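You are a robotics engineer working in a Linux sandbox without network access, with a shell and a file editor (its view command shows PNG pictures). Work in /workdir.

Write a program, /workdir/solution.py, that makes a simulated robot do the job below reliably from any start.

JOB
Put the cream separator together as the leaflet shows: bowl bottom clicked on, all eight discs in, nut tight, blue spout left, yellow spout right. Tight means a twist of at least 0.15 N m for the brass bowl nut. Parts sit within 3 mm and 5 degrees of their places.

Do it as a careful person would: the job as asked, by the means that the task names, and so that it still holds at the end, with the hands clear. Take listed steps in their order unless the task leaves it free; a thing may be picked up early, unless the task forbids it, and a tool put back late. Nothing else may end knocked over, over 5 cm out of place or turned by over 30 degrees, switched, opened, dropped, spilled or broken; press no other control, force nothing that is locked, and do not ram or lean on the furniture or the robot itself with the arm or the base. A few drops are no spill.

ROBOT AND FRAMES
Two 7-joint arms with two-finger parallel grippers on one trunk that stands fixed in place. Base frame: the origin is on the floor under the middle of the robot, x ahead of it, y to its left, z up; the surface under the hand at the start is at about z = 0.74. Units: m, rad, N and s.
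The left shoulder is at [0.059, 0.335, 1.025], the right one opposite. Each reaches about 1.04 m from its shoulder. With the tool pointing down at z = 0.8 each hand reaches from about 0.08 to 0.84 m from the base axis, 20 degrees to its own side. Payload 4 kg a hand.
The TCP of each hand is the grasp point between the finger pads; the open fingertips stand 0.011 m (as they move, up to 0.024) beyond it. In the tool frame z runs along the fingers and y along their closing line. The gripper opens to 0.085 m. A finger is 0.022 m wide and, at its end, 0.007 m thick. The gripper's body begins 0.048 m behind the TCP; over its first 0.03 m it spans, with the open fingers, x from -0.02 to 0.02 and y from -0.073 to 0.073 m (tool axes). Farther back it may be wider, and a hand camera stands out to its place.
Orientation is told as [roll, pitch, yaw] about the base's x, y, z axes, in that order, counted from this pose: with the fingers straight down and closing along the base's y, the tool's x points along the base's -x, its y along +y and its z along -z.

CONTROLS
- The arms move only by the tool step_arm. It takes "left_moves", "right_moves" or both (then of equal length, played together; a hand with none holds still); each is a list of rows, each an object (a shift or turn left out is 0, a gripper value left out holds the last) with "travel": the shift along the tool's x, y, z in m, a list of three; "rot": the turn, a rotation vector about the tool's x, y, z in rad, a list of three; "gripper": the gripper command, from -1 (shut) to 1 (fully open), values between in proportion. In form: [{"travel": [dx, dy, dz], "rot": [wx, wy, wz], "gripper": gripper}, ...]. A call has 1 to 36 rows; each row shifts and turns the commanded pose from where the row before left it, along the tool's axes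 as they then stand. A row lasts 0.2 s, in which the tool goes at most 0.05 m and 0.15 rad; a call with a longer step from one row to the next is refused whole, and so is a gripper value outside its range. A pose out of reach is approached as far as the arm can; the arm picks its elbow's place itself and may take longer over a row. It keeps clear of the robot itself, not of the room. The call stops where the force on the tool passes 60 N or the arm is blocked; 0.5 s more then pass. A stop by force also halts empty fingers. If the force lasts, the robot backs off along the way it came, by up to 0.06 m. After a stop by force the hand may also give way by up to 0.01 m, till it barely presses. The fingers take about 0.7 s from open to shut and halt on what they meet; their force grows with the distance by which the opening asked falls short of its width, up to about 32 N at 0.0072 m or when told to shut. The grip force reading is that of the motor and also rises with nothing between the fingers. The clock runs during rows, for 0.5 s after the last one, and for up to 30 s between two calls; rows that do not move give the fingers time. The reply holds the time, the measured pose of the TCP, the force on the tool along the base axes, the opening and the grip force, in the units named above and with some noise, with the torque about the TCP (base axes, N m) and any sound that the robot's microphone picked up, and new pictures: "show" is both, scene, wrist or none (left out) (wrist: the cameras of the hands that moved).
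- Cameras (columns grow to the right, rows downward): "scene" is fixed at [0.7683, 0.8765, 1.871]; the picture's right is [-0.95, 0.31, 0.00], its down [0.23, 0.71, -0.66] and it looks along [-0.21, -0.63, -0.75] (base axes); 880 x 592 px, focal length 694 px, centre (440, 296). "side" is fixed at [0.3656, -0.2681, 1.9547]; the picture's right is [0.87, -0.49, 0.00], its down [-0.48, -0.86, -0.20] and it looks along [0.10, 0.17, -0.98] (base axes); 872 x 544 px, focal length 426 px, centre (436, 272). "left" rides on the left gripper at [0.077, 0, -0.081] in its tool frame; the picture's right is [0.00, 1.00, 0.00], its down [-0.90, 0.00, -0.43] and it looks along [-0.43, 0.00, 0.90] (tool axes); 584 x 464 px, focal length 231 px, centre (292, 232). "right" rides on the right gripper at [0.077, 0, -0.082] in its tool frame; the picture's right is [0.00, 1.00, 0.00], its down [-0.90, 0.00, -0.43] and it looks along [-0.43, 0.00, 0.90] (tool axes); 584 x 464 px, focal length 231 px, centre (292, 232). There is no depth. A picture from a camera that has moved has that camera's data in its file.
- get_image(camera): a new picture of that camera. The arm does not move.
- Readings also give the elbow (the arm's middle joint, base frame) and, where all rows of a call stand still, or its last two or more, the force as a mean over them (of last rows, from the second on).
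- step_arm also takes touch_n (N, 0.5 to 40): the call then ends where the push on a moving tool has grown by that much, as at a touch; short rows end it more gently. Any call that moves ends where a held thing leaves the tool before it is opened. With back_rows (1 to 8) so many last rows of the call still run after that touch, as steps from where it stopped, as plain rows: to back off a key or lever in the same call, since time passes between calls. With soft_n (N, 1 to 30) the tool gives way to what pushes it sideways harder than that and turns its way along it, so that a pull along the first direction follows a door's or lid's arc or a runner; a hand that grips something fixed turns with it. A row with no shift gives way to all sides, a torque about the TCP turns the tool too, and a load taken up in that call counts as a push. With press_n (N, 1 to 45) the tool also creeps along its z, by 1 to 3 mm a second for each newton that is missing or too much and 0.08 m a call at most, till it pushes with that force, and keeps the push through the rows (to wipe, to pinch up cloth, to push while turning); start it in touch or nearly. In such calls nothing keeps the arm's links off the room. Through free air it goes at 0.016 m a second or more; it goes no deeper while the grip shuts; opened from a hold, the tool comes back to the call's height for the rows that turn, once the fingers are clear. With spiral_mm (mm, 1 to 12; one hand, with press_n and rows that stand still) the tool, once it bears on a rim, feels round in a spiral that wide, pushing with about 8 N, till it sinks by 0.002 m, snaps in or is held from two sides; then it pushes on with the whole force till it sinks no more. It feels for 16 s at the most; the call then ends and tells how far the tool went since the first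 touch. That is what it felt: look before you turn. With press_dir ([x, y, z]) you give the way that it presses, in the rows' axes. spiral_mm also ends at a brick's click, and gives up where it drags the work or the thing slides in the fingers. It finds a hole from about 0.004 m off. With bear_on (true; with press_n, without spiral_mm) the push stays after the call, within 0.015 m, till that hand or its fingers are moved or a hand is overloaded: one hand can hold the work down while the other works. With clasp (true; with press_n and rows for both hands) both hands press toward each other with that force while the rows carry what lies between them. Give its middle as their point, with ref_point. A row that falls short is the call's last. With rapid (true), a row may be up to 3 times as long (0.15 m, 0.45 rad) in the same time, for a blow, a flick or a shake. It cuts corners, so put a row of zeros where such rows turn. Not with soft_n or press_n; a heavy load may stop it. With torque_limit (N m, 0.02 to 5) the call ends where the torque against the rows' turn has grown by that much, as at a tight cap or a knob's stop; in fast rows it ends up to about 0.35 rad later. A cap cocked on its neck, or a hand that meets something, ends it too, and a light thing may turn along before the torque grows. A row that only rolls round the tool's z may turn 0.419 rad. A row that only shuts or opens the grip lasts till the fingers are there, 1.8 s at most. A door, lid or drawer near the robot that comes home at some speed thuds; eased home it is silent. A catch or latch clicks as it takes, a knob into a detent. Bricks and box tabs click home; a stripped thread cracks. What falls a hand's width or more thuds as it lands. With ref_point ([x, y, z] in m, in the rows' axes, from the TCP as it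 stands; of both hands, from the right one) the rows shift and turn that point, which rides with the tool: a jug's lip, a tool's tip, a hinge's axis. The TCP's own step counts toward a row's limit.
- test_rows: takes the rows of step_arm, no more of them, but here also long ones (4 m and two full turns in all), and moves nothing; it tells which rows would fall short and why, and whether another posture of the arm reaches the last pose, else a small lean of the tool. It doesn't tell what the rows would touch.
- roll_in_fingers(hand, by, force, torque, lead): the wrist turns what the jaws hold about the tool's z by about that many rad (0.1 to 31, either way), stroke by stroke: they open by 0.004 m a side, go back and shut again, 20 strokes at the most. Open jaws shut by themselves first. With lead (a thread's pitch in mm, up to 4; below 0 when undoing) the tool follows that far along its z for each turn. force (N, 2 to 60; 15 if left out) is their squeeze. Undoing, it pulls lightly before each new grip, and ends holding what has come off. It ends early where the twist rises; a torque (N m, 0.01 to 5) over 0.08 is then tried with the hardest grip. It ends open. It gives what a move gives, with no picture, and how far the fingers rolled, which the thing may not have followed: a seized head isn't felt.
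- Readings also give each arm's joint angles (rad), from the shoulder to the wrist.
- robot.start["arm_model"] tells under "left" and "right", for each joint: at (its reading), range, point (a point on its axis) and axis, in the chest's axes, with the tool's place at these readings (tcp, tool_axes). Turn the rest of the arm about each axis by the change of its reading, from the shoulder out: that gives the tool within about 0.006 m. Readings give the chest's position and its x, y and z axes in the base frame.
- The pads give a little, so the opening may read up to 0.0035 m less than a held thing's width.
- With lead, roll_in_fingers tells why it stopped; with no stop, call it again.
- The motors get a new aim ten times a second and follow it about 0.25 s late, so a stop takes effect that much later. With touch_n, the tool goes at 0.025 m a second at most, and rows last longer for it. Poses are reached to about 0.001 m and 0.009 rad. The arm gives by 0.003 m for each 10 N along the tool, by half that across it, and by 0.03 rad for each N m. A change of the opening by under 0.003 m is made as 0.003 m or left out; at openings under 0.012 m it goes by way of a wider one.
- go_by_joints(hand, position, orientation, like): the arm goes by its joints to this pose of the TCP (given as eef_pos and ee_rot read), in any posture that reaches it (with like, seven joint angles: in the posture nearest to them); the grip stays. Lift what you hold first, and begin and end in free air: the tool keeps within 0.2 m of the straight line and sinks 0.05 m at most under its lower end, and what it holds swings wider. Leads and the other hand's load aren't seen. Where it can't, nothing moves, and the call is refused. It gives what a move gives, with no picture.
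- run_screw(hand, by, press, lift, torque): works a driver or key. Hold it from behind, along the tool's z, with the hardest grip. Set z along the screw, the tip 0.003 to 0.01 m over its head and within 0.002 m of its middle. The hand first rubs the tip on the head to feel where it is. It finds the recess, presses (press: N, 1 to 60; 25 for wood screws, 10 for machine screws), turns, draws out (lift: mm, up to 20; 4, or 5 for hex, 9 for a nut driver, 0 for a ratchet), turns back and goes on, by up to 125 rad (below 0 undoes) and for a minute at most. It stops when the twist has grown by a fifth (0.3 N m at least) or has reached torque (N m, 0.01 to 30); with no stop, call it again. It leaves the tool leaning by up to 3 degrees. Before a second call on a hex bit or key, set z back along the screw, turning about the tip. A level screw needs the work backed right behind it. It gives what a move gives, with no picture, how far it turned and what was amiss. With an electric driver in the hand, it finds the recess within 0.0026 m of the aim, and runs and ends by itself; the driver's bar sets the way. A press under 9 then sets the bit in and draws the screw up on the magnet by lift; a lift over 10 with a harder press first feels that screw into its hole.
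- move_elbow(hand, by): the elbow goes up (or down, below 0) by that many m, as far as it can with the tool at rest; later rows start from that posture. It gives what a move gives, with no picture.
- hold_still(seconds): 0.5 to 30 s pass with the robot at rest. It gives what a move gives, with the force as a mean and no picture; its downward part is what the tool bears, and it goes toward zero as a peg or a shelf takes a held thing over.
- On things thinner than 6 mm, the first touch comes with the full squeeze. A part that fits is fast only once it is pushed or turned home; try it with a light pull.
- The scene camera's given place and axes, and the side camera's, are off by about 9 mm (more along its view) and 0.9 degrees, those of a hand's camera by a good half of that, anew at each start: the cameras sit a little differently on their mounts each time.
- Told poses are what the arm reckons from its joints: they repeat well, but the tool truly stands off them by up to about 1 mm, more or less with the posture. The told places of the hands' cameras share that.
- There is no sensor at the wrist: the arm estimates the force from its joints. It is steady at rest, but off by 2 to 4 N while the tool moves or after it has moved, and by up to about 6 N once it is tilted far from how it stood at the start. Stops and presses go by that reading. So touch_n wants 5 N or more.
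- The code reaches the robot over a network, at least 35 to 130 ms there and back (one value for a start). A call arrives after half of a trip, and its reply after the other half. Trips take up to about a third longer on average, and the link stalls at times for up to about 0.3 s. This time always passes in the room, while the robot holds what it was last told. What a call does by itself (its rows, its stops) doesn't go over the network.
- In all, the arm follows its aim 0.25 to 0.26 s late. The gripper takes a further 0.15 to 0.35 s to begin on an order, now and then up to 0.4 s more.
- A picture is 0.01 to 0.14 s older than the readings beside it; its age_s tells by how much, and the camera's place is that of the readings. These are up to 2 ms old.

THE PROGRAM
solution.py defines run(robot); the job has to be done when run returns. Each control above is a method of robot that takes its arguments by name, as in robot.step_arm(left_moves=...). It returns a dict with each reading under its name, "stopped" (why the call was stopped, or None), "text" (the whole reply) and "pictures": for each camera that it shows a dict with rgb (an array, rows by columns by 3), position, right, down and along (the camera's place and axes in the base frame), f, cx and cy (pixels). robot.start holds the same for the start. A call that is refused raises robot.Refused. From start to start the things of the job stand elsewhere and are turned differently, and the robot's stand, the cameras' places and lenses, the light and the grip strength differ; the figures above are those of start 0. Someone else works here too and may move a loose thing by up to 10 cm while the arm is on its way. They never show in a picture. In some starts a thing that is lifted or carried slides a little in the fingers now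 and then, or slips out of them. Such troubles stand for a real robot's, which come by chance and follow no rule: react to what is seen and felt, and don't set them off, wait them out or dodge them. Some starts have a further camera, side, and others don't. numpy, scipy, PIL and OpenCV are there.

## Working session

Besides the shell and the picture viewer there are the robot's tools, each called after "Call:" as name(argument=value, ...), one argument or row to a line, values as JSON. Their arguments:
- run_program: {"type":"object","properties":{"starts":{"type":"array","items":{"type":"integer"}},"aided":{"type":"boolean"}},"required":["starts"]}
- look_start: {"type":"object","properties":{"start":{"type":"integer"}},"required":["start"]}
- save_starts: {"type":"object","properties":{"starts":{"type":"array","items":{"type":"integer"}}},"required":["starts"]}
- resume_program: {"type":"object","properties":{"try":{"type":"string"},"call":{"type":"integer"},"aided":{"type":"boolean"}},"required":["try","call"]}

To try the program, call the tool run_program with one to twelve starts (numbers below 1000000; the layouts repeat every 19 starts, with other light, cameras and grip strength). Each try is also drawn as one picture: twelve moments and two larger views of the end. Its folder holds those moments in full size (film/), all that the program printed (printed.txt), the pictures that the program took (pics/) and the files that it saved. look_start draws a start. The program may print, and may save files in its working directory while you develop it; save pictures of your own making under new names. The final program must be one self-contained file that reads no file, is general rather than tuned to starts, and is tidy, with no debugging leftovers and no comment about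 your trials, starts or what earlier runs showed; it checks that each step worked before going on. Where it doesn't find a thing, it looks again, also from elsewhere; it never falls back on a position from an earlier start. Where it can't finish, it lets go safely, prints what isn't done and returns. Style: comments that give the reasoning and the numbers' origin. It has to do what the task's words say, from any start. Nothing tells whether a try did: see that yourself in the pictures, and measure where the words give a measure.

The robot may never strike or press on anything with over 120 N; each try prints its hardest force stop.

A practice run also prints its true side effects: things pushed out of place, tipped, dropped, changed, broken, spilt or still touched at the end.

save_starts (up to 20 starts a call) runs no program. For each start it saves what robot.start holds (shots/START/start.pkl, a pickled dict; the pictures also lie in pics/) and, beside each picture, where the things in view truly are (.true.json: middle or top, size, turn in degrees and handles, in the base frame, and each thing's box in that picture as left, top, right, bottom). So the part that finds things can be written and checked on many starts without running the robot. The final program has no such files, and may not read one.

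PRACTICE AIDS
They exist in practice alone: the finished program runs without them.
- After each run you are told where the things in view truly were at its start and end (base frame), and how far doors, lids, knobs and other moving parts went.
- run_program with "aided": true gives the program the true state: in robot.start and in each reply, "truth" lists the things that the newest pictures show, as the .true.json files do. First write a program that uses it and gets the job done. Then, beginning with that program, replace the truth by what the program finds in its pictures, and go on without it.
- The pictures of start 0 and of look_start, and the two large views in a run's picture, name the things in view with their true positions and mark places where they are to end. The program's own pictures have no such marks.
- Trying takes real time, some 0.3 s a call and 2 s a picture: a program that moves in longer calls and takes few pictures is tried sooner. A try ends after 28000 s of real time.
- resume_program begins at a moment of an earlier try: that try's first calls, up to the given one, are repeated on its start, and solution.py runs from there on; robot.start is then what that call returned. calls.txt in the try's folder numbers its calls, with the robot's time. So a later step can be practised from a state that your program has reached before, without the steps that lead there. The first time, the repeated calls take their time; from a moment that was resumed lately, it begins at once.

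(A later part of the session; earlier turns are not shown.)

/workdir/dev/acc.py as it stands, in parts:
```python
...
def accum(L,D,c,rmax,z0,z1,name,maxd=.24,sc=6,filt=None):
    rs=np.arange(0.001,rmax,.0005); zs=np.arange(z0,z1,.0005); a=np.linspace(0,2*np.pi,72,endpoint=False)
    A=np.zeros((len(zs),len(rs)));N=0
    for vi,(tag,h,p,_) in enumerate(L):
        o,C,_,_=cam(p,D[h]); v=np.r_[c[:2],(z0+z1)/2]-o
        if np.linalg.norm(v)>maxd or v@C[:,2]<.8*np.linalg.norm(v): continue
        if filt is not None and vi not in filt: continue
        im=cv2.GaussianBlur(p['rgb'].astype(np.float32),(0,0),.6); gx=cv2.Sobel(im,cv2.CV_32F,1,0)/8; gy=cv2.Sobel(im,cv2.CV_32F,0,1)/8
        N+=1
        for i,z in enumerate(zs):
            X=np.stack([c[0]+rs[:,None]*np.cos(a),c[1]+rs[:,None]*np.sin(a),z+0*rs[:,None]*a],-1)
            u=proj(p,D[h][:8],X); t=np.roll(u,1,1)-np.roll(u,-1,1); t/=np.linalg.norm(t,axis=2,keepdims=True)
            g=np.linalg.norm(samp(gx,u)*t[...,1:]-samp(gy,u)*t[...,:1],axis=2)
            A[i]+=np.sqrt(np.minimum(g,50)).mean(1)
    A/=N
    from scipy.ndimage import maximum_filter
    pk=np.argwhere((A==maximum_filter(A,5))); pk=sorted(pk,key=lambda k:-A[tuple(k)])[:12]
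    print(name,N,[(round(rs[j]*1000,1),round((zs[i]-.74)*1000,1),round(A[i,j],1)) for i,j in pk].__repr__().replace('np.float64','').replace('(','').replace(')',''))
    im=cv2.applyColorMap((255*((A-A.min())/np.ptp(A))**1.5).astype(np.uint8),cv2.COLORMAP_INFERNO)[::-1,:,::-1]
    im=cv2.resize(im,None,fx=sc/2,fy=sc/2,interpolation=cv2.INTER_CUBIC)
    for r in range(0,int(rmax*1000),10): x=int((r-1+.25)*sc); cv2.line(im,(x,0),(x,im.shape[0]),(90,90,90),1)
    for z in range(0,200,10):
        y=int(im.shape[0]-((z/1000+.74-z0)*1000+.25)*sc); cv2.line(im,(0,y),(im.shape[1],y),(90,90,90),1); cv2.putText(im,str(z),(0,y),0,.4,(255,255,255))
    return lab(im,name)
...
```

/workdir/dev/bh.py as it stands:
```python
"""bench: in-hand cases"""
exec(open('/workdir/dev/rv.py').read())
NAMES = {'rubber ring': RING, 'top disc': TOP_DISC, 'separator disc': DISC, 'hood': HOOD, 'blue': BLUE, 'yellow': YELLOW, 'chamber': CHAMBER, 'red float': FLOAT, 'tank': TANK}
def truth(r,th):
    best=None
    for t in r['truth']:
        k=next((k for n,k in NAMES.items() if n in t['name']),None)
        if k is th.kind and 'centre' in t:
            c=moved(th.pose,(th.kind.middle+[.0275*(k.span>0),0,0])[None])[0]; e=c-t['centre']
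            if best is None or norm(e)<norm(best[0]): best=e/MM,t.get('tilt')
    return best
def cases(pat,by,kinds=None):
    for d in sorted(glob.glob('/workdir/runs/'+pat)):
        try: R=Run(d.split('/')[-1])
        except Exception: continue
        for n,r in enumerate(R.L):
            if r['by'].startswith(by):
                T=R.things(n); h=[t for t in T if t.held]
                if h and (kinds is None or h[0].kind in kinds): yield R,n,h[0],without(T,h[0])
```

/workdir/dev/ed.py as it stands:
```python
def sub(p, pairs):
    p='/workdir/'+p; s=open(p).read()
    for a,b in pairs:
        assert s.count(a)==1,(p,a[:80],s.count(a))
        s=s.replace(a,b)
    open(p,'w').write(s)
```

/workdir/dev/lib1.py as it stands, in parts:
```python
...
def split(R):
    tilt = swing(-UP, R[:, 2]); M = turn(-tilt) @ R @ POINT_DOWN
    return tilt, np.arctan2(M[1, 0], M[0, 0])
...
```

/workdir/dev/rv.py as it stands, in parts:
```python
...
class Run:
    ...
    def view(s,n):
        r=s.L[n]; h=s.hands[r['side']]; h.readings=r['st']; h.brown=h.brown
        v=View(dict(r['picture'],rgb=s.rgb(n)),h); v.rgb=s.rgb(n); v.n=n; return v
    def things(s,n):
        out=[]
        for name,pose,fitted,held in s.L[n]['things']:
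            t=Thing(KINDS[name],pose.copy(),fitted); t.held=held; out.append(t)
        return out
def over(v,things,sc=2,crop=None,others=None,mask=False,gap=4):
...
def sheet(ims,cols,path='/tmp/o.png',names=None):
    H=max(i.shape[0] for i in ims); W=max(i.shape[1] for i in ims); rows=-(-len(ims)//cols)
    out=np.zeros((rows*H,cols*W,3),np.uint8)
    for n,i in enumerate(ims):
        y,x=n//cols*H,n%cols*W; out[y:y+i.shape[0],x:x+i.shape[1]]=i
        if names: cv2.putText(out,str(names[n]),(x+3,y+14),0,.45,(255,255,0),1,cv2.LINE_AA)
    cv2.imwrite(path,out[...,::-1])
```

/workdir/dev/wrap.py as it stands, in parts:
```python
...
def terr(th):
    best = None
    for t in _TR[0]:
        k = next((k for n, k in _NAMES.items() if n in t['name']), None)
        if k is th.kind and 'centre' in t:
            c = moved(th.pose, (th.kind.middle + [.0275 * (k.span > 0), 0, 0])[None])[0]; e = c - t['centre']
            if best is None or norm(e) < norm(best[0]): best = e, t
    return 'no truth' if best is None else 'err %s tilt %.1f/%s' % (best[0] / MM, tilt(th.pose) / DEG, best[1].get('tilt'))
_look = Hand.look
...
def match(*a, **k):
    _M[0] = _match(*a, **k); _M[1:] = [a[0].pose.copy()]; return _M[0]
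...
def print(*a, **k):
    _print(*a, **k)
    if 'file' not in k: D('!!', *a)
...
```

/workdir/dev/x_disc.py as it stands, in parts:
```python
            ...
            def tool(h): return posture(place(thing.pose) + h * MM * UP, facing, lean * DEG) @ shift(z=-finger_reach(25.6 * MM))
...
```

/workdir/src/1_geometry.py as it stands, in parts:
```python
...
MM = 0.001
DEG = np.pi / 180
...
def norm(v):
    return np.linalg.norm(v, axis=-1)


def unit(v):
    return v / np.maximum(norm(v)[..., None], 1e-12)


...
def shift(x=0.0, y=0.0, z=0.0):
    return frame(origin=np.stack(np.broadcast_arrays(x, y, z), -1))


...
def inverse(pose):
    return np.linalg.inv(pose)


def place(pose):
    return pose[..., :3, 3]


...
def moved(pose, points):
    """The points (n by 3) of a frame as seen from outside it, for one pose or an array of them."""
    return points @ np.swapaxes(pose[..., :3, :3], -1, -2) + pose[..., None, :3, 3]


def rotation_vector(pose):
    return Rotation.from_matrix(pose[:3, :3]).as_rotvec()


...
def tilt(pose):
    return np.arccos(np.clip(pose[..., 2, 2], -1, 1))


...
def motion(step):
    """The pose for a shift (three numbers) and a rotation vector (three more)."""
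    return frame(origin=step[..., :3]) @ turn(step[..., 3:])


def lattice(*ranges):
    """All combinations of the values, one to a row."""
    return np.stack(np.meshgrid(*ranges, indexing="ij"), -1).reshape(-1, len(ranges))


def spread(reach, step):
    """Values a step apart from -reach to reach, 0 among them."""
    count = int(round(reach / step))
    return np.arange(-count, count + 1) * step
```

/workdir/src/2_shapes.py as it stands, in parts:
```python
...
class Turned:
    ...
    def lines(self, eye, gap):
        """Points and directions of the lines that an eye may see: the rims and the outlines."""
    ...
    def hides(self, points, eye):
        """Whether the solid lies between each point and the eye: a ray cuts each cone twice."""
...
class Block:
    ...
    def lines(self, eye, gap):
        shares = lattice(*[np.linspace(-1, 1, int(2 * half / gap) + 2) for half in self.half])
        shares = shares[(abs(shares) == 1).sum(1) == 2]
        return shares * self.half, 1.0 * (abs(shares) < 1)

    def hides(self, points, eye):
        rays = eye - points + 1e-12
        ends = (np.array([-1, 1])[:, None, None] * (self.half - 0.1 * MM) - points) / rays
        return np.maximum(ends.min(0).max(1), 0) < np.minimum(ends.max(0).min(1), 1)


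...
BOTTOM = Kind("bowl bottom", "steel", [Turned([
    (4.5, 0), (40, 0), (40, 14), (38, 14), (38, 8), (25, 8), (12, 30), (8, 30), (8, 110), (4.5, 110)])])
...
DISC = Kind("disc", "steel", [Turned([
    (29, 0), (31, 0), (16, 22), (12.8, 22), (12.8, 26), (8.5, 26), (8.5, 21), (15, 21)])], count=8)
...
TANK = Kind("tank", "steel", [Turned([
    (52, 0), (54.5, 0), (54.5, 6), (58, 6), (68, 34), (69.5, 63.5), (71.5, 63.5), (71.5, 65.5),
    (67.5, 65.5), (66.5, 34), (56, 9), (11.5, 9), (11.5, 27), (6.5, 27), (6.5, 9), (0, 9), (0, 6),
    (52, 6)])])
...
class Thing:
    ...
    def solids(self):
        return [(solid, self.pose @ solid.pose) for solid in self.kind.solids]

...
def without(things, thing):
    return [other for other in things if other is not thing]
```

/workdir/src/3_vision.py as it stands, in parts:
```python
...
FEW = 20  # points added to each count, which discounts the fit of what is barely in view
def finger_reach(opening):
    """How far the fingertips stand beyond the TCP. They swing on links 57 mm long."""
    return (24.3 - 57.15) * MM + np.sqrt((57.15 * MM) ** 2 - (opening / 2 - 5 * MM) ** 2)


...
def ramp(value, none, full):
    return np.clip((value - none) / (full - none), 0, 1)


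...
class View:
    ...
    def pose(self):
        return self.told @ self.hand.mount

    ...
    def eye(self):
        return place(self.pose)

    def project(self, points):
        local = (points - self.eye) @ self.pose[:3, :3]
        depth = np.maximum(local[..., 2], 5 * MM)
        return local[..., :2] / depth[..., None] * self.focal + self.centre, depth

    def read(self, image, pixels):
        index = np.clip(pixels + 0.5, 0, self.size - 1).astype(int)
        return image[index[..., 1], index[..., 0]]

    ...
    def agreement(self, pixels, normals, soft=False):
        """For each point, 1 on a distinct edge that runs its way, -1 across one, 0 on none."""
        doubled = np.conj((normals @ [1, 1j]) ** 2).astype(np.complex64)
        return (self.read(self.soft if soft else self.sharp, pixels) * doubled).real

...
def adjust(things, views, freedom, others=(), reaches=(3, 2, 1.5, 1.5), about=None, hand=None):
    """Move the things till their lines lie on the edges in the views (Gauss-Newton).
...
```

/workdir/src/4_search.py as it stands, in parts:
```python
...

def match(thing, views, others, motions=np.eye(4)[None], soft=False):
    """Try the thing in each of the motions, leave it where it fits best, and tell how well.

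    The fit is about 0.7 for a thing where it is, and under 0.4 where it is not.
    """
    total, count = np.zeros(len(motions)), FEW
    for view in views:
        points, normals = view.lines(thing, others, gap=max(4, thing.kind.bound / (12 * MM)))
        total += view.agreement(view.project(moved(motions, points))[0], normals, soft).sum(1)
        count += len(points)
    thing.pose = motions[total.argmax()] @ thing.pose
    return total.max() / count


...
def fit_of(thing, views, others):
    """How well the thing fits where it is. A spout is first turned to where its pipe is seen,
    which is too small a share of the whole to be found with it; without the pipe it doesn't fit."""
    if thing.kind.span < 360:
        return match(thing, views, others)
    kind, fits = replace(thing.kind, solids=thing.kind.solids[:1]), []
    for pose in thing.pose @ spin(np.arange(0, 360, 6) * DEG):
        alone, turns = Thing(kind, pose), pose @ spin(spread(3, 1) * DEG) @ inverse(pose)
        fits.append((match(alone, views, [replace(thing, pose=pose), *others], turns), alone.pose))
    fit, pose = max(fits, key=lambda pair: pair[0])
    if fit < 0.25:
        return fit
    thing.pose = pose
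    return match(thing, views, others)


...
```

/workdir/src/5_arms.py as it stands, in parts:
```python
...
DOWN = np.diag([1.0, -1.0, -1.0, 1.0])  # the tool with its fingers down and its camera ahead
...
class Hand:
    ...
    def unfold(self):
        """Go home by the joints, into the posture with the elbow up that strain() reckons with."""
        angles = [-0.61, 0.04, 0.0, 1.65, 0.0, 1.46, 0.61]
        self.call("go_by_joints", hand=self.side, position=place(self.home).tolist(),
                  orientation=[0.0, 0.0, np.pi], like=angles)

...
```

View /tmp/o.png

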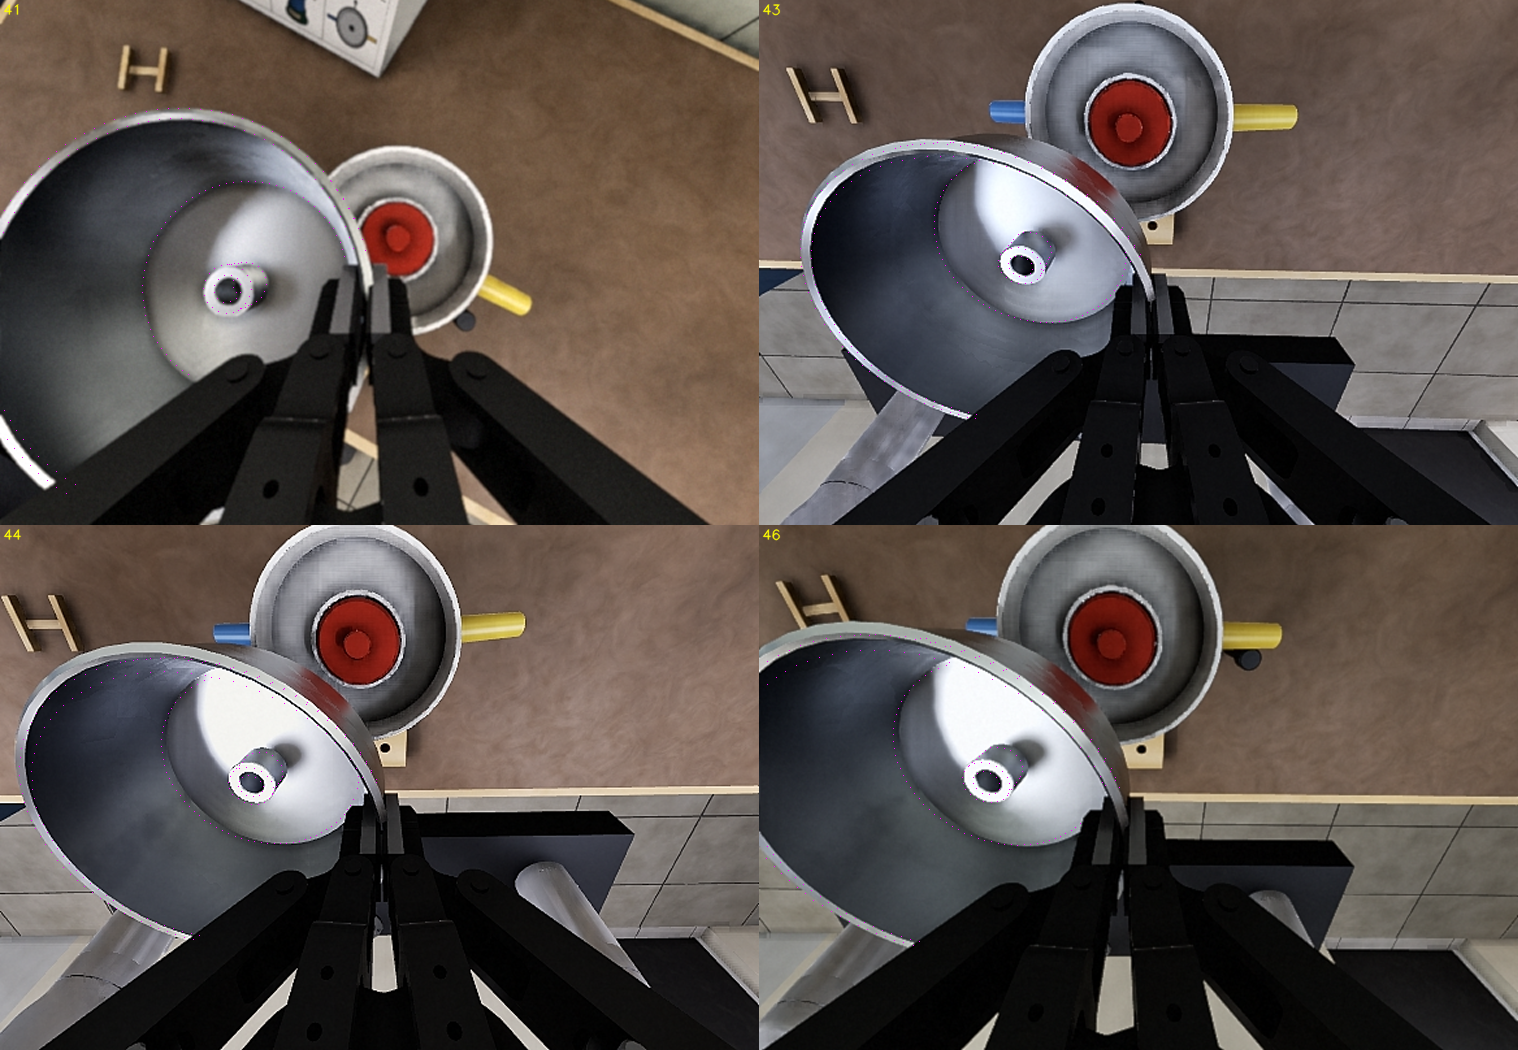

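```bash
cd /workdir && cat > dev/rims.py <<'E'
"""map of edge agreement over (r,z) for a kind, from views with known poses"""
exec(open('/workdir/dev/bh.py').read())
def gather(kind,pat='02[012]*',limit=60,near=.3):
    out=[]
    for d in sorted(glob.glob('/workdir/runs/'+pat)):
        try: R=Run(d.split('/')[-1])
        except Exception: continue
        for n,r in enumerate(R.L):
            if not r['by'].startswith('look_at'): continue
            T=R.things(n)
            for t in T:
                if t.kind is kind and not t.held and norm(t.middle-r['picture']['position'])<near:
                    tr=truth(r,t)
                    if tr and tr[1]==0 and norm(tr[0])<3: out.append((R,n,t,without(T,t)))
    return out[::1+len(out)//limit]
def emap(kind,items,rs,zs):
    tot=np.zeros((len(zs),len(rs))); cnt=tot+1e-6
    ang=np.linspace(0,2*np.pi,90,endpoint=False); c,s=np.cos(ang),np.sin(ang)
    for R,n,t,o in items:
        v=R.view(n); adjust([t],[v],[MM,MM,0,0,0,0],o)
        if match(replace(t),[v],o)<.45: continue
        for i,z in enumerate(zs):
            P=np.stack([np.outer(rs,c),np.outer(rs,s),np.zeros((len(rs),90))+z],-1)*MM
            Dd=np.broadcast_to(np.c_[-s,c,0*s],P.shape)
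            P=moved(t.pose,P.reshape(-1,3)); Dd=Dd.reshape(-1,3)@t.pose[:3,:3].T
            px=v.project(P)[0]; keep=v.read(v.free,px)
            Q=P+unit(v.eye-P)*3*MM
            for th in [t]+o: keep[keep]=~th.hides(Q[keep],v.eye)
            al=unit(v.project(P+.1*MM*Dd)[0]-px); nr=al[:,::-1]*[1,-1]
            a=v.agreement(px,nr)*keep
            tot[i]+=a.reshape(len(rs),-1).sum(1); cnt[i]+=keep.reshape(len(rs),-1).sum(1)
    return tot/(cnt+150)
def draw(kind,M,rs,zs,sc=8):
    im=cv2.resize((np.clip(M[::-1],0,1)**2*255).astype(np.uint8),None,fx=sc/2,fy=sc/2,interpolation=cv2.INTER_NEAREST)
    im=np.dstack([im]*3).copy(); c=kind.solids[-1].corners/MM
    cv2.polylines(im,[np.round(np.c_[(c[:,0]-rs[0]+.25)*sc,(zs[-1]-c[:,1]+.25)*sc]).astype(np.int32)],True,(255,0,0),1)
    for r in range(0,int(rs[-1]),10): cv2.putText(im,str(r),(int(r*sc),im.shape[0]-2),0,.35,(0,255,0))
    for z in range(0,int(zs[-1]),10): cv2.putText(im,str(z),(0,int((zs[-1]-z)*sc)),0,.35,(0,255,0))
    return im
E
cat > /tmp/a.py <<'E'
exec(open('dev/rims.py').read())
it=gather(TANK,limit=40); print(len(it))
rs=np.arange(0,76,.5); zs=np.arange(-3,70,.5)
M=emap(TANK,it,rs,zs); np.save('/tmp/M.npy',M)
sheet([draw(TANK,M,rs,zs,10)],1)
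pk=np.argwhere((M==maximum_filter(M,5))&(M>.5)); print([(rs[j],zs[i],round(M[i,j],2)) for i,j in pk])
E
time python3 /tmp/a.py | sed 's/np.float64//g'
```

```text
12
[((56.0), (8.5), (0.7)), ((11.0), (26.5), (0.58)), ((7.0), (27.0), (0.77)), ((71.0), (65.0), (0.76)), ((67.5), (65.5), (0.67)), ((69.0), (67.5), (0.68))]
real	1m41.701s
user	2m57.607s
sys	0m1.998s
```

View /tmp/o.png

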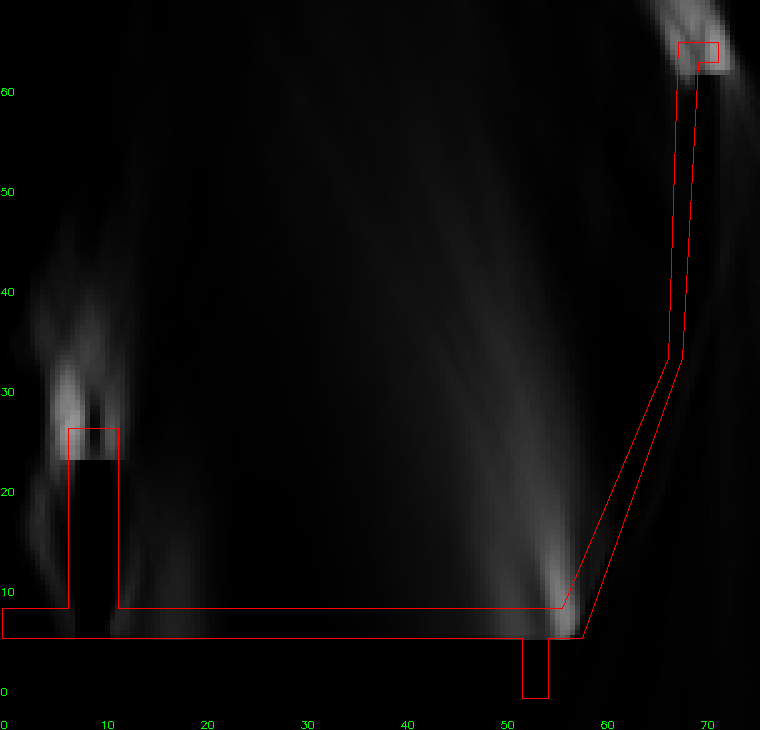

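```bash
cd /workdir && cat > /tmp/a.py <<'E'
exec(open('dev/bh.py').read())
for R,n,t,o in cases('022*',('take',),[TANK]):
    v=R.view(n); pads=v.tool@shift(z=finger_reach(v.opening)-5*MM); p0=t.pose
    print(R.dir[-2:],n,'prior %.2f'%match(replace(t),[v],o),truth(R.L[n],t),'op %.1f'%(v.opening/MM))
    res=[]
    for rx in spread(8*DEG,2*DEG):
        tr=replace(t); 
        match(tr,[v],o,pads@motion(lattice(spread(4*MM,2*MM),[0],spread(6*MM,3*MM),[rx],spread(6*DEG,3*DEG),[0]))@inverse(pads),soft=True)
        adjust([tr],[v],[2*MM,1.5*MM,2*MM,3*DEG,3*DEG,DEG],o,(3,3,2,1.5,1.5),pads)
        e=inverse(pads)@tr.pose@inverse(p0)@pads
        res.append((match(tr,[v],o),rx/DEG,truth(R.L[n],tr),tilt(tr.pose)/DEG,place(e)/MM,rotation_vector(e)/DEG))
    for r in sorted(res,key=lambda r:-r[0])[:3]: print('   %.2f'%r[0],'%d'%r[1],r[2],'%.1f'%r[3],r[4],r[5])
E
time python3 /tmp/a.py
```

```text
41 96 prior 0.33 (array([1.9, 1.2, 2. ]), 3) op 4.0
   0.79 -6 (array([ 0.1, -0.1, -1.1]), 3) 2.6 [-3.5  1.  -1.3] [-2.8  0.1  0.5]
   0.78 -2 (array([ 0.2, -0. , -1.3]), 3) 2.5 [-2.1  1.  -0. ] [-2.   0.  -0.6]
   0.77 -4 (array([ 0.1, -0.1, -1.2]), 3) 2.5 [-3.   1.  -0.8] [-2.5  0.1  0.2]
43 111 prior 0.14 (array([3.4, 1.6, 5.1]), 5) op 1.6
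   0.79 -2 (array([-0.9, -0.1, -0. ]), 5) 4.5 [-3.7  1.6  1.3] [-3.3 -0.1  0. ]
   0.72 -4 (array([-0.9,  0.3, -0.9]), 5) 5.2 [-3.8  1.   1.4] [-3.9  0.1  0. ]
   0.61 -6 (array([-1.2,  1.5, -0.4]), 5) 5.6 [-4.3 -0.3  0.3] [-4.4 -0.3 -0.1]
44 110 prior 0.21 (array([-1.2,  2.9,  3.8]), 5) op 1.3
   0.84 -4 (array([-0.4,  0.4, -0.2]), 5) 4.5 [ 0.7  1.1 -0.5] [-3.8 -0.2  0.2]
   0.84 -2 (array([-0.4,  0.5, -0.2]), 5) 4.5 [ 0.7  1.1 -0.4] [-3.8 -0.2  0.2]
   0.74 -6 (array([-0.1,  0.4, -0.6]), 5) 5.2 [ 1.3  0.9 -0.9] [-4.5  0.1 -0.2]
46 106 prior 0.18 (array([-1.5,  2.7,  4.6]), 5) op 2.8
   0.77 -4 (array([ 0.6,  0.8, -0.5]), 5) 4.6 [2.1 0.7 0.9] [-3.5 -0.1  0. ]
   0.77 -2 (array([ 0.7,  0.6, -0.4]), 5) 4.5 [2.1 1.  1. ] [-3.4 -0.   0. ]
   0.50 -8 (array([0.6, 1.1, 0.3]), 5) 8.0 [ 2.  -0.9 -3.8] [-6.9  0.3 -0. ]
real	0m2.179s
user	0m2.204s
sys	0m0.151s
```

```bash
cd /workdir && cp -r src /tmp/src_bak6 && cat > /tmp/e.py <<'E'
exec(open('dev/ed.py').read())
sub('src/4_search.py',[('''def match(thing, views, others, motions=np.eye(4)[None], soft=False):
    """Try the thing in each of the motions, leave it where it fits best, and tell how well.

    The fit is about 0.7 for a thing where it is, and under 0.4 where it is not.
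    """
    total, count = np.zeros(len(motions)), FEW
    for view in views:
        points, normals = view.lines(thing, others, gap=max(4, thing.kind.bound / (12 * MM)))
        total += view.agreement(view.project(moved(motions, points))[0], normals, soft).sum(1)
        count += len(points)
    thing.pose = motions[total.argmax()] @ thing.pose
    return total.max() / count
''','''def fits(thing, views, others, motions=np.eye(4)[None], soft=False):
    """How well the thing fits after each motion: about 0.7 where it is, under 0.4 where it is not."""
    total, count = np.zeros(len(motions)), FEW
    for view in views:
        points, normals = view.lines(thing, others, gap=max(4, thing.kind.bound / (12 * MM)))
        for some in np.array_split(np.arange(len(motions)), 1 + len(motions) // 1000):
            pixels, _ = view.project(moved(motions[some], points))
            total[some] += (view.agreement(pixels, normals, soft) * view.read(view.free, pixels)).sum(1)
        count += len(points)
    return total / count


def match(thing, views, others, motions=np.eye(4)[None], soft=False):
    """Leave the thing in the motion where it fits best, and tell how well."""
    scores = fits(thing, views, others, motions, soft)
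    thing.pose = motions[scores.argmax()] @ thing.pose
    return scores.max()


def refit(thing, views, others, about, ranges, freedom):
    """Find the thing near its believed pose, and tell how well it fits.

    The ranges are shifts along and turns about the x, y and z of the frame "about". The believed
    pose and the best few of those are adjusted; the farther one ends, the better it has to fit.
    """
    motions = about @ motion(lattice(*ranges)) @ inverse(about)
    scores = fits(thing, views, others, motions, soft=True).reshape([len(each) for each in ranges])
    peaks = np.flatnonzero(scores == maximum_filter(scores, 3))
    trials = []
    for start in (np.eye(4), *motions[peaks[np.argsort(-scores.flat[peaks])[:6]]]):
        trial = replace(thing, pose=start @ thing.pose)
        adjust([trial], views, freedom, others, (3, 3, 2, 1.5, 1.5), about)
        fit = match(trial, views, others)
        trials.append((fit - 0.12 * ramp(norm(trial.skin - thing.skin).mean(), MM, 5 * MM), fit, trial.pose))
    _, fit, thing.pose = max(trials, key=lambda trial: trial[0])
    return fit
'''),
('''    kind, fits = replace(thing.kind, solids=thing.kind.solids[:1]), []
''','''    kind, trials = replace(thing.kind, solids=thing.kind.solids[:1]), []
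'''),("fits.append((match(alone","trials.append((match(alone"),("fit, pose = max(fits, key","fit, pose = max(trials, key")])
E
python3 /tmp/e.py; cat > /tmp/a.py <<'E'
exec(open('dev/bh.py').read())
from collections import defaultdict
S=defaultdict(list); t0=time.time()
for R,n,t,o in cases('02[02]*',('take',)):
    if t.kind is DISC and n%3: continue
    v=R.view(n); pads=v.tool@shift(z=finger_reach(v.opening)-5*MM); p0=t.pose; pr=truth(R.L[n],t); f0=fits(t,[v],o)[0]
    f=refit(t,[v],o,pads,[spread(6*MM,3*MM),[0],np.arange(-9,28,3)*MM,spread(6*DEG,3*DEG),spread(24*DEG,3*DEG),[0]],[1.2*MM,MM,1.2*MM,2*DEG,3*DEG,DEG])
    e=inverse(pads)@t.pose@inverse(p0)@pads; tr=truth(R.L[n],t)
    S[t.kind.name].append('%s/%d %.2f>%.2f d%s r%s'%(R.dir[-2:],n,f0,f,place(e)/MM,rotation_vector(e)/DEG)+('' if not tr else ' e%.1f>%s t%.0f/%d'%(norm(pr[0]),tr[0],tilt(t.pose)/DEG,tr[1])))
for k,l in S.items():
    print(k)
    for x in l[:14]: print('  ',x.replace('  ',' '))
print(time.time()-t0)
E
python3 /tmp/a.py
```

```text
bowl bottom
   33/15 0.41>0.48 d[0.1 0.1 0.9] r[-0.2 -1.8 0.1]
   33/19 0.24>0.46 d[-0.7 -0.6 1.2] r[-0.3 0.1 -0.2]
   34/15 0.20>0.49 d[-7.1 -0.8 13.4] r[ 0. -13.5  0.5]
   35/15 0.48>0.69 d[-0.7 -0.3 1.5] r[ 0.2 0.5 -0.2]
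   36/15 0.64>0.66 d[ 0.3 -0.3 -0.2] r[ 0.3 -0.1 -0. ]
   37/15 0.70>0.68 d[-0.3 -0.3 0.2] r[-0.2 0.  0. ]
   38/15 0.44>0.63 d[-0.8 -0.5 3.3] r[-0.2 0.8 0.1]
   39/15 0.32>0.40 d[-0.3 -0.5 1.2] r[ 0. -0.3 0. ]
   41/15 0.11>0.44 d[-5.9 -0.4 9.2] r[ 0.8 -14.1 -0.8]
   42/15 0.16>0.61 d[-0.7 0.1 28.1] r[ 0.2 5.4 -0. ]
   43/15 0.30>0.33 d[ 0.3 -0.2 -1.2] r[-0.1 1.4 0.2]
   44/15 0.63>0.65 d[-0.2 -0.2 0.5] r[0.4 0.2 0. ]
   45/15 0.29>0.47 d[-5.5 0.3 8.7] r[-3.1 -5.4 0.1]
   46/15 0.18>0.46 d[-5.8 -0.4 9.1] r[-2.8 -6.4 0.3]
rubber ring
   33/26 0.53>0.78 d[ 1.5 0.3 -1. ] r[ 2.2 -4.9 0.7] e3.7>[-1.4 1.3 -0.1] t5/8
   34/21 0.41>0.76 d[-0.7 -0.5 -0.8] r[ 2. -2.9 -0.1] e3.5>[ 0.6 1. -0.5] t3/2
   35/21 0.21>0.77 d[ 3.7 0.3 -0.4] r[-2.6 -0. -2.1] e4.7>[ 0.9 -0.1 0.5] t3/7
   36/21 0.37>0.81 d[-0.7 -0.4 -0.8] r[ 1.6 -2.5 -0.2] e4.9>[2.6 1.1 0.5] t3/0
   37/21 0.76>0.80 d[ 0.5 -0.  0.1] r[ 0.6 -0.1 0.4] e0.8>[ 0.8 -0.4 1.1] t1/0
   38/21 0.80>0.81 d[-0.3 -0. -0.1] r[ 0.2 -0.1 -0.1] e0.9>[-1.  0.6 0.3] t0/0
   39/20 0.01>0.01 d[-0. -0. -0.] r[-0. -0. 0.] e69.0>[-49.1 48.4  2.2] t0/0
   39/25 0.36>0.77 d[-3. -0.  2.9] r[-6. -5.6 0.1] e5.2>[ 1.1 -1.2 -2.4] t7/3
   39/30 0.46>0.69 d[-1.3 -0.3 0.8] r[1.9 3.8 0.7] e1.1>[ 0.4 -0.3 -2.1] t4/0
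   41/20 0.57>0.73 d[ 0.9 0.4 -0.1] r[ 0.3 1.2 -0.3] e1.7>[-0.6 -0.1 0.6] t8/9
   43/20 0.39>0.79 d[-2.2 -0.3 -0.8] r[ 1.5 -3.3 -0.9] e3.5>[-0.1 1.2 -1. ] t4/0
   44/24 0.71>0.78 d[ 0.2 0.3 -0.1] r[-0.3 0.5 -0.2] e0.7>[-0.4 0.1 0. ] t1/1
   45/28 0.64>0.80 d[ 0.8 -0.1 -0.6] r[ 1.6 -2.1 0.5] e3.6>[ 0.9 -0. -1.2] t3/3
   46/20 0.70>0.78 d[-0.2 -0.3 -0.2] r[ 0. -0.6 0.2] e1.4>[ 0.8 -0.2 0.1] t3/3
disc
   37/36 0.65>0.66 d[-0.1 -0.1 0.4] r[-0.1 -1.  0. ] e318.9>[-126.3 -290.8  34.6] t1/0
   37/51 0.64>0.67 d[0.2 0.2 0. ] r[ 0.2 -0.7 0. ] e153.3>[-112.5 -98.1  35.1] t1/0
   38/42 0.60>0.67 d[ 0.4 -0.5 0.6] r[-0.3 -0.9 -0. ] e321.6>[-196.7 -251.7  34.4] t1/0
   39/36 0.65>0.69 d[-0.4 0.4 0.8] r[-0.4 -1. -0. ] e279.9>[  6.4 -278.3  34.1] t1/0
   39/48 0.55>0.71 d[0.2 0.5 1.4] r[ 0.1 -0.5 0. ] e171.4>[ 0. -0.1 -0. ] t1/0
   39/60 0.57>0.69 d[-1.6 -0.5 2.4] r[0.6 0.7 0. ] e1.4>[-0.7 0.6 -1.2] t1/1
   41/30 0.52>0.61 d[-0.4 0.4 1.5] r[-0.4 -0.6 -0. ] e374.0>[ -99.5 -359.4  33.2] t1/0
   41/42 0.56>0.66 d[-0.6 0.2 1.6] r[-0.4 -0.4 -0. ] e138.6>[ 10.9 -133.9  33.1] t1/0
   41/60 0.56>0.65 d[-1.2 0.4 2.1] r[0.2 2.1 0. ] e473.9>[-197.7 423.4 -80.6] t2/0
   43/30 0.56>0.62 d[-0.3 -0.4 0.8] r[ 0.3 -1.2 0. ] e305.4>[-116.9 -280.2  33.9] t1/0
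   43/36 0.63>0.73 d[-0.3 -0.6 0.8] r[-0.2 -1.4 0. ] e172.9>[ -4.7 -169.4  34.1] t2/0
   43/42 0.53>0.67 d[ 0.3 -0.7 0.6] r[ 0.4 -0.8 0. ] e219.5>[-103.4 -190.1  34.3] t1/0
   43/48 0.48>0.60 d[-0.3 -0.4 1.6] r[0.7 0.3 0. ] e95.1>[ 14.4 -86.8 33.2] t1/0
   43/54 0.57>0.68 d[ 0.2 -0.6 0.7] r[ 0.1 -0.6 0. ] e122.6>[-89.6 -76.  34.3] t1/0
top disc
   37/66 0.66>0.75 d[ 1. -0.4 -0.5] r[-0.2 -0.2 -0. ] e1.0>[ 0.3 -0.5 0.8] t0/0
   39/68 0.69>0.75 d[ 0.1 0.3 -0.4] r[ 0.2 -0.6 0. ] e0.1>[ 0.1 -0.4 0.4] t1/1
   41/64 0.67>0.68 d[0.3 0.5 0.1] r[-0.3 -0.4 -0. ] e0.2>[ 0.2 -0.7 -0.1] t1/0
   43/70 0.66>0.68 d[ 0.3 -0.3 0.4] r[-0. -0.5 -0. ] e0.3>[ 0.1 0.5 -0.4] t1/0
   44/71 0.73>0.75 d[-0.9 0.  1.2] r[ 0.  1.2 -0. ] e0.4>[-0.7 -0.4 -1.2] t1/0
   45/80 0.75>0.75 d[-0. -0.4 0. ] r[-0.2 0.3 0. ] e0.6>[ 0.5 -0.1 -0. ] t0/0
   46/66 0.68>0.73 d[ 0.5 -0.1 0.3] r[-0.2 -0.5 -0. ] e0.9>[0.3 0.7 0.7] t1/0
hood
   39/72 0.47>0.65 d[-1.2 -0.6 1. ] r[-0.3 -0.3 -0. ] e0.7>[-0.8 1.1 -1.4] t1/1
   39/76 0.44>0.67 d[-0.4 -1.  1.3] r[ 0.2 0.5 -0. ] e1.5>[-1.1 0.5 -1.2] t1/1
   41/68 0.46>0.63 d[-1.4 0.7 1. ] r[-0.1 -0.1 0. ] e0.4>[-0.8 -0.7 -1.2] t0/0
   43/78 0.49>0.65 d[-0.7 -0.9 1.2] r[ 0.3 -0.2 0. ] e1.1>[-0.6 0.6 -2.2] t1/0
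   44/75 0.53>0.71 d[-0.9 0. -0.2] r[ 0. -0.3 -0. ] e1.1>[-0.5 0.2 -0.7] t1/0
   45/84 0.59>0.65 d[-0.8 0.2 1. ] r[-0. -0. -0.] e1.1>[-0.3 -0.8 -2.2] t0/0
   46/70 0.50>0.67 d[-1.2 -0.9 2.5] r[-0.3 -0.4 0. ] e1.6>[-0.3 0.9 -1.5] t1/1
   46/73 0.60>0.66 d[-0.6 -0.2 1.2] r[ 0.1 -0.3 0. ] e1.4>[ 0.5 -0.2 -1. ] t0/0
nut
   39/80 0.55>0.62 d[-1.  0.1 1.2] r[-0.2 -3.  0. ]
   41/72 0.43>0.61 d[-1.7 1.  1. ] r[ 0.2 -3.1 -0. ]
   43/82 0.48>0.54 d[-0.1 -0.7 0.9] r[-0.2 -0.1 0. ]
   44/79 0.55>0.71 d[-0.8 -0.8 0.5] r[-0. -2. 0.]
   45/92 0.50>0.60 d[-0.6 -0.1 1.2] r[ 0.1 -3.7 -0. ]
   46/77 0.68>0.72 d[-0.7 -0.1 0.9] r[ 0.2 -2.8 0. ]
blue spout
   41/78 0.49>0.72 d[0.2 0.8 0.4] r[-0.2 -0.  0.1] e0.4>[-1.3 -0.3 -0.5] t0/0
   43/92 0.71>0.72 d[-0.6 0.2 -0.3] r[-0.1 0.1 0.4] e0.6>[-0.4 -0.  0.1] t0/0
   44/86 0.71>0.73 d[-0.5 0.3 0.3] r[ 0. -0.  0.5] e0.6>[-0.4 -0.3 -0.4] t0/0
   45/96 0.51>0.69 d[-1.1 -0.3 1.1] r[ 0.5 0. -1.2] e1.3>[ 0.9 -0.2 -0.7] t0/0
   46/83 0.65>0.69 d[ 0.2 0.3 -0.4] r[-0. -0.1 0.4] e1.0>[0.2 0.7 0.4] t0/0
yellow spout
   41/84 0.49>0.74 d[-0.7 0.9 0.4] r[-0.2 -0.6 -0.2] e0.9>[-0. -0.4 -0.5] t0/0
   43/96 0.72>0.77 d[-0.2 0.3 -0.1] r[-0.1 -0.8 0.1] e1.0>[-0.7 0.6 -0.4] t1/0
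   44/91 0.52>0.78 d[-0.2 0.4 1.8] r[ 0. -0.4 -0.1] e0.8>[-0.1 0.7 -1.1] t1/1
   45/100 0.70>0.72 d[-0.1 0.1 0.6] r[ 0. -0.5 -0.1] e1.0>[-0.3 0.5 -1.5] t0/0
   45/103 0.70>0.77 d[-0.2 -0.4 1.2] r[-0.1 -0.1 -0.5] e1.4>[ 0.5 0.2 -1.5] t0/0
   45/107 0.56>0.76 d[-0.4 -0.5 0.5] r[ 0.9 -0.3 0.4] e2.5>[ 0.4 1.3 -1.2] t1/1
   46/87 0.71>0.75 d[ 0.1 -0.  1.6] r[ 0.7 -0.1 0.1] e0.8>[ 0.2 0.9 -1.2] t1/0
float chamber
   41/88 0.56>0.80 d[0.7 0.5 0.2] r[-0. -0.5 0.5] e1.4>[ 0.7 0. -1.2] t0/0
   43/101 0.62>0.77 d[-0.1 -1.1 -0. ] r[-0.2 -0.2 0.1] e1.2>[-1. -0.1 -0.8] t0/0
   44/100 0.57>0.79 d[-0.5 0.5 0.7] r[ 0.1 -0.2 -0.4] e1.5>[-0.3 0.6 0.2] t0/0
   45/111 0.62>0.74 d[ 0.5 -1.1 0.2] r[-0.3 0.2 -0.4] e1.4>[ 0.4 0.8 -0.5] t1/1
   46/93 0.82>0.82 d[ 0. -0.2 -0.3] r[-0.4 -0.5 0. ] e0.1>[-0.2 0.1 -0. ] t1/0
float
   41/92 0.46>0.59 d[ 0.6 -0.3 -2.3] r[-2.2 4.4 0.1] e1.8>[-0.5 -1.  3.3] t5/1
   43/105 0.57>0.61 d[ 0.3 -0.1 -0.3] r[ 0.3 -2. -0. ] e1.0>[ 1. -0.  0.4] t2/1
   44/104 0.66>0.68 d[ 0.5 -0. -0.1] r[-0.2 -1.6 0. ] e0.8>[-0.3 0.5 0.5] t2/0
   46/98 0.58>0.62 d[-0.  0.1 -0.4] r[-0. -1.5 -0. ] e1.1>[ 0.5 -0.1 -0.5] t1/0
tank
   41/96 0.33>0.77 d[-2.8 1. -0.6] r[-2.3 0.1 -0.1] e3.0>[ 0.1 -0.1 -1.3] t2/3
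   43/111 0.14>0.79 d[-3.3 1.4 1.3] r[-3.4 -0.1 -0.3] e6.3>[-0.9 0. -0.1] t5/5
   44/110 0.21>0.85 d[ 0.5 1. -0.2] r[-3.8 -0.2 0.4] e4.9>[-0.4 0.5 -0.4] t4/5
   46/106 0.18>0.78 d[2.6 0.8 1.4] r[-3.3 -0.2 -0.3] e5.5>[ 0.6 0.7 -0.7] t4/5
plug
   41/100 0.44>0.51 d[-0.6 0.7 -0.2] r[0.1 1. 0. ]
   43/117 0.60>0.62 d[ 0.3 -0.9 0.1] r[-0.3 -0.1 -0. ]
   44/114 0.53>0.61 d[-0.9 -0.1 -0.1] r[-0.5 -0.8 0. ]
   46/111 0.52>0.60 d[-0.4 0.4 0.2] r[0.4 0.7 0.1]
22.427241563796997
```

```bash
cd /workdir && cat > /tmp/a.py <<'E'
exec(open('dev/bh.py').read())
ims=[];names=[]
for R,n,t,o in cases('02[02]*',('take',),[BOTTOM]):
    if R.dir[-2:] not in '34 39 41 43 45 46'.split(): continue
    v=R.view(n); pads=v.tool@shift(z=finger_reach(v.opening)-5*MM)
    g=inverse(t.pose)@v.tool
    f=refit(t,[v],o,pads,[spread(6*MM,3*MM),[0],np.arange(-9,28,3)*MM,spread(6*DEG,3*DEG),spread(24*DEG,3*DEG),[0]],[1.2*MM,MM,1.2*MM,2*DEG,3*DEG,DEG])
    im=over(v,[t],1.5,(120,120,460,464),o+[t],gap=3); P,_=v.lines(t,o,3)
    for x,y in ((v.project(P)[0]+.5)*1.5-.5-(180,180)).round().astype(int): cv2.circle(im,(int(x),int(y)),1,(255,0,255),-1)
    ims.append(im); names.append('%s %.2f lean %d'%(R.dir[-2:],f,tilt(g@DOWN)/DEG))
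sheet(ims,3,names=names)
E
python3 /tmp/a.py
```

```text
(no output)
```

View /tmp/o.png

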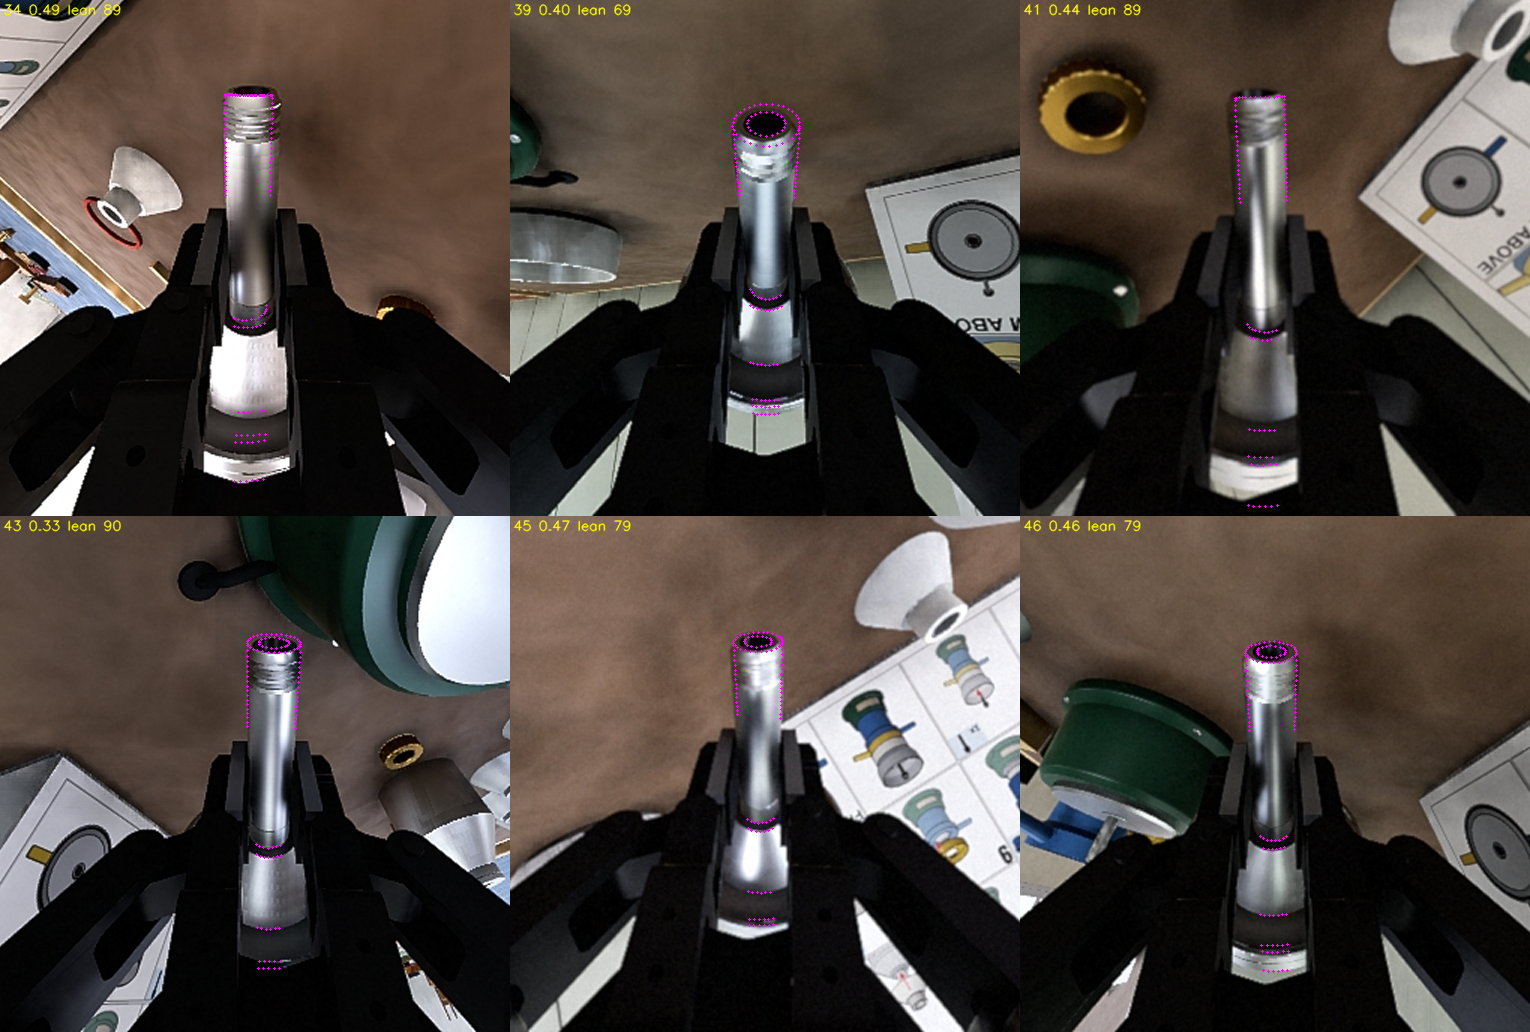

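```bash
cd /workdir && for r in 020_start34 022_start39 022_start41 022_start43 022_start45 022_start46; do echo $r $(grep -m3 -E "fingers|lower" runs/$r/dev.txt | cut -d' ' -f2- | sed 's/no truth//' | tr -s ' ' | cut -c1-62); done; cat > /tmp/a.py <<'E'
exec(open('dev/bh.py').read())
ims=[];names=[]
for R,n,t,o in cases('02[02]*',('take',),[BOTTOM]):
    if R.dir[-2:] not in '34 41 45 46'.split(): continue
    v=R.view(n); pads=v.tool@shift(z=finger_reach(v.opening)-5*MM)
    sc=3; im=over(v,[],sc,(230,150,355,464)); P,_=v.lines(t,o,4)
    for x,y in ((v.project(P)[0]+.5)*sc-.5-(230*sc,150*sc)).round().astype(int): cv2.circle(im,(int(x),int(y)),1,(255,0,255),-1)
    ims.append(im); names.append('%s op %.1f'%(R.dir[-2:],v.opening/MM))
sheet(ims,4,names=names)
E
python3 /tmp/a.py
```

```text
020_start34 fingers 0.50 v15 op 15.5 fingers 0.46 v16 op 15.5 lower TOUCH [ 0. -0.4 93.3] [0.1 1.6 2.8]
022_start39 fingers 0.46 v15 op 16.1 chg [-5.2 0.2 8.2] 5.3 fingers 0.53 v16 op 16.1 chg [ 0.3 0.1 -0.5] 0.8 lower TOUCH [ 1.6 1. 75.1] [2.3 0.5 0.5]
022_start41 fingers 0.43 v15 op 15.5 chg [1.1 0.3 1.8] 0.4 fingers 0.36 v16 op 15.5 chg [-0.8 0.2 0.3] 0.5 lower TOUCH [ 1.3 -1.2 68.9] [-1.1 -0.2 0.2]
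022_start43 fingers 0.35 v15 op 15.6 chg [-1.1 0.1 -0.9] 1.1 fingers 0.48 v16 op 15.6 chg [-0.2 0. -0.2] 0.7 lower [ 0.4 -0.3 66.5] [-3.1 0.5 7.1]
022_start45 fingers 0.43 v15 op 15.7 chg [-3.9 -0.3 6. ] 2.8 fingers 0.50 v16 op 15.7 chg [-0.2 -0.1 -0.2] 0.5 lower TOUCH [ 2.7 0.7 69. ] [ 4. 1.6 -1.3]
022_start46 fingers 0.46 v15 op 15.6 chg [-5.6 -0.4 8.4] 6.2 fingers 0.54 v16 op 15.6 chg [ 0.7 -0.1 -1.1] 1.1 lower TOUCH [ 1.9 -1.4 76.6] [-3.5 -5. -0.5]
```

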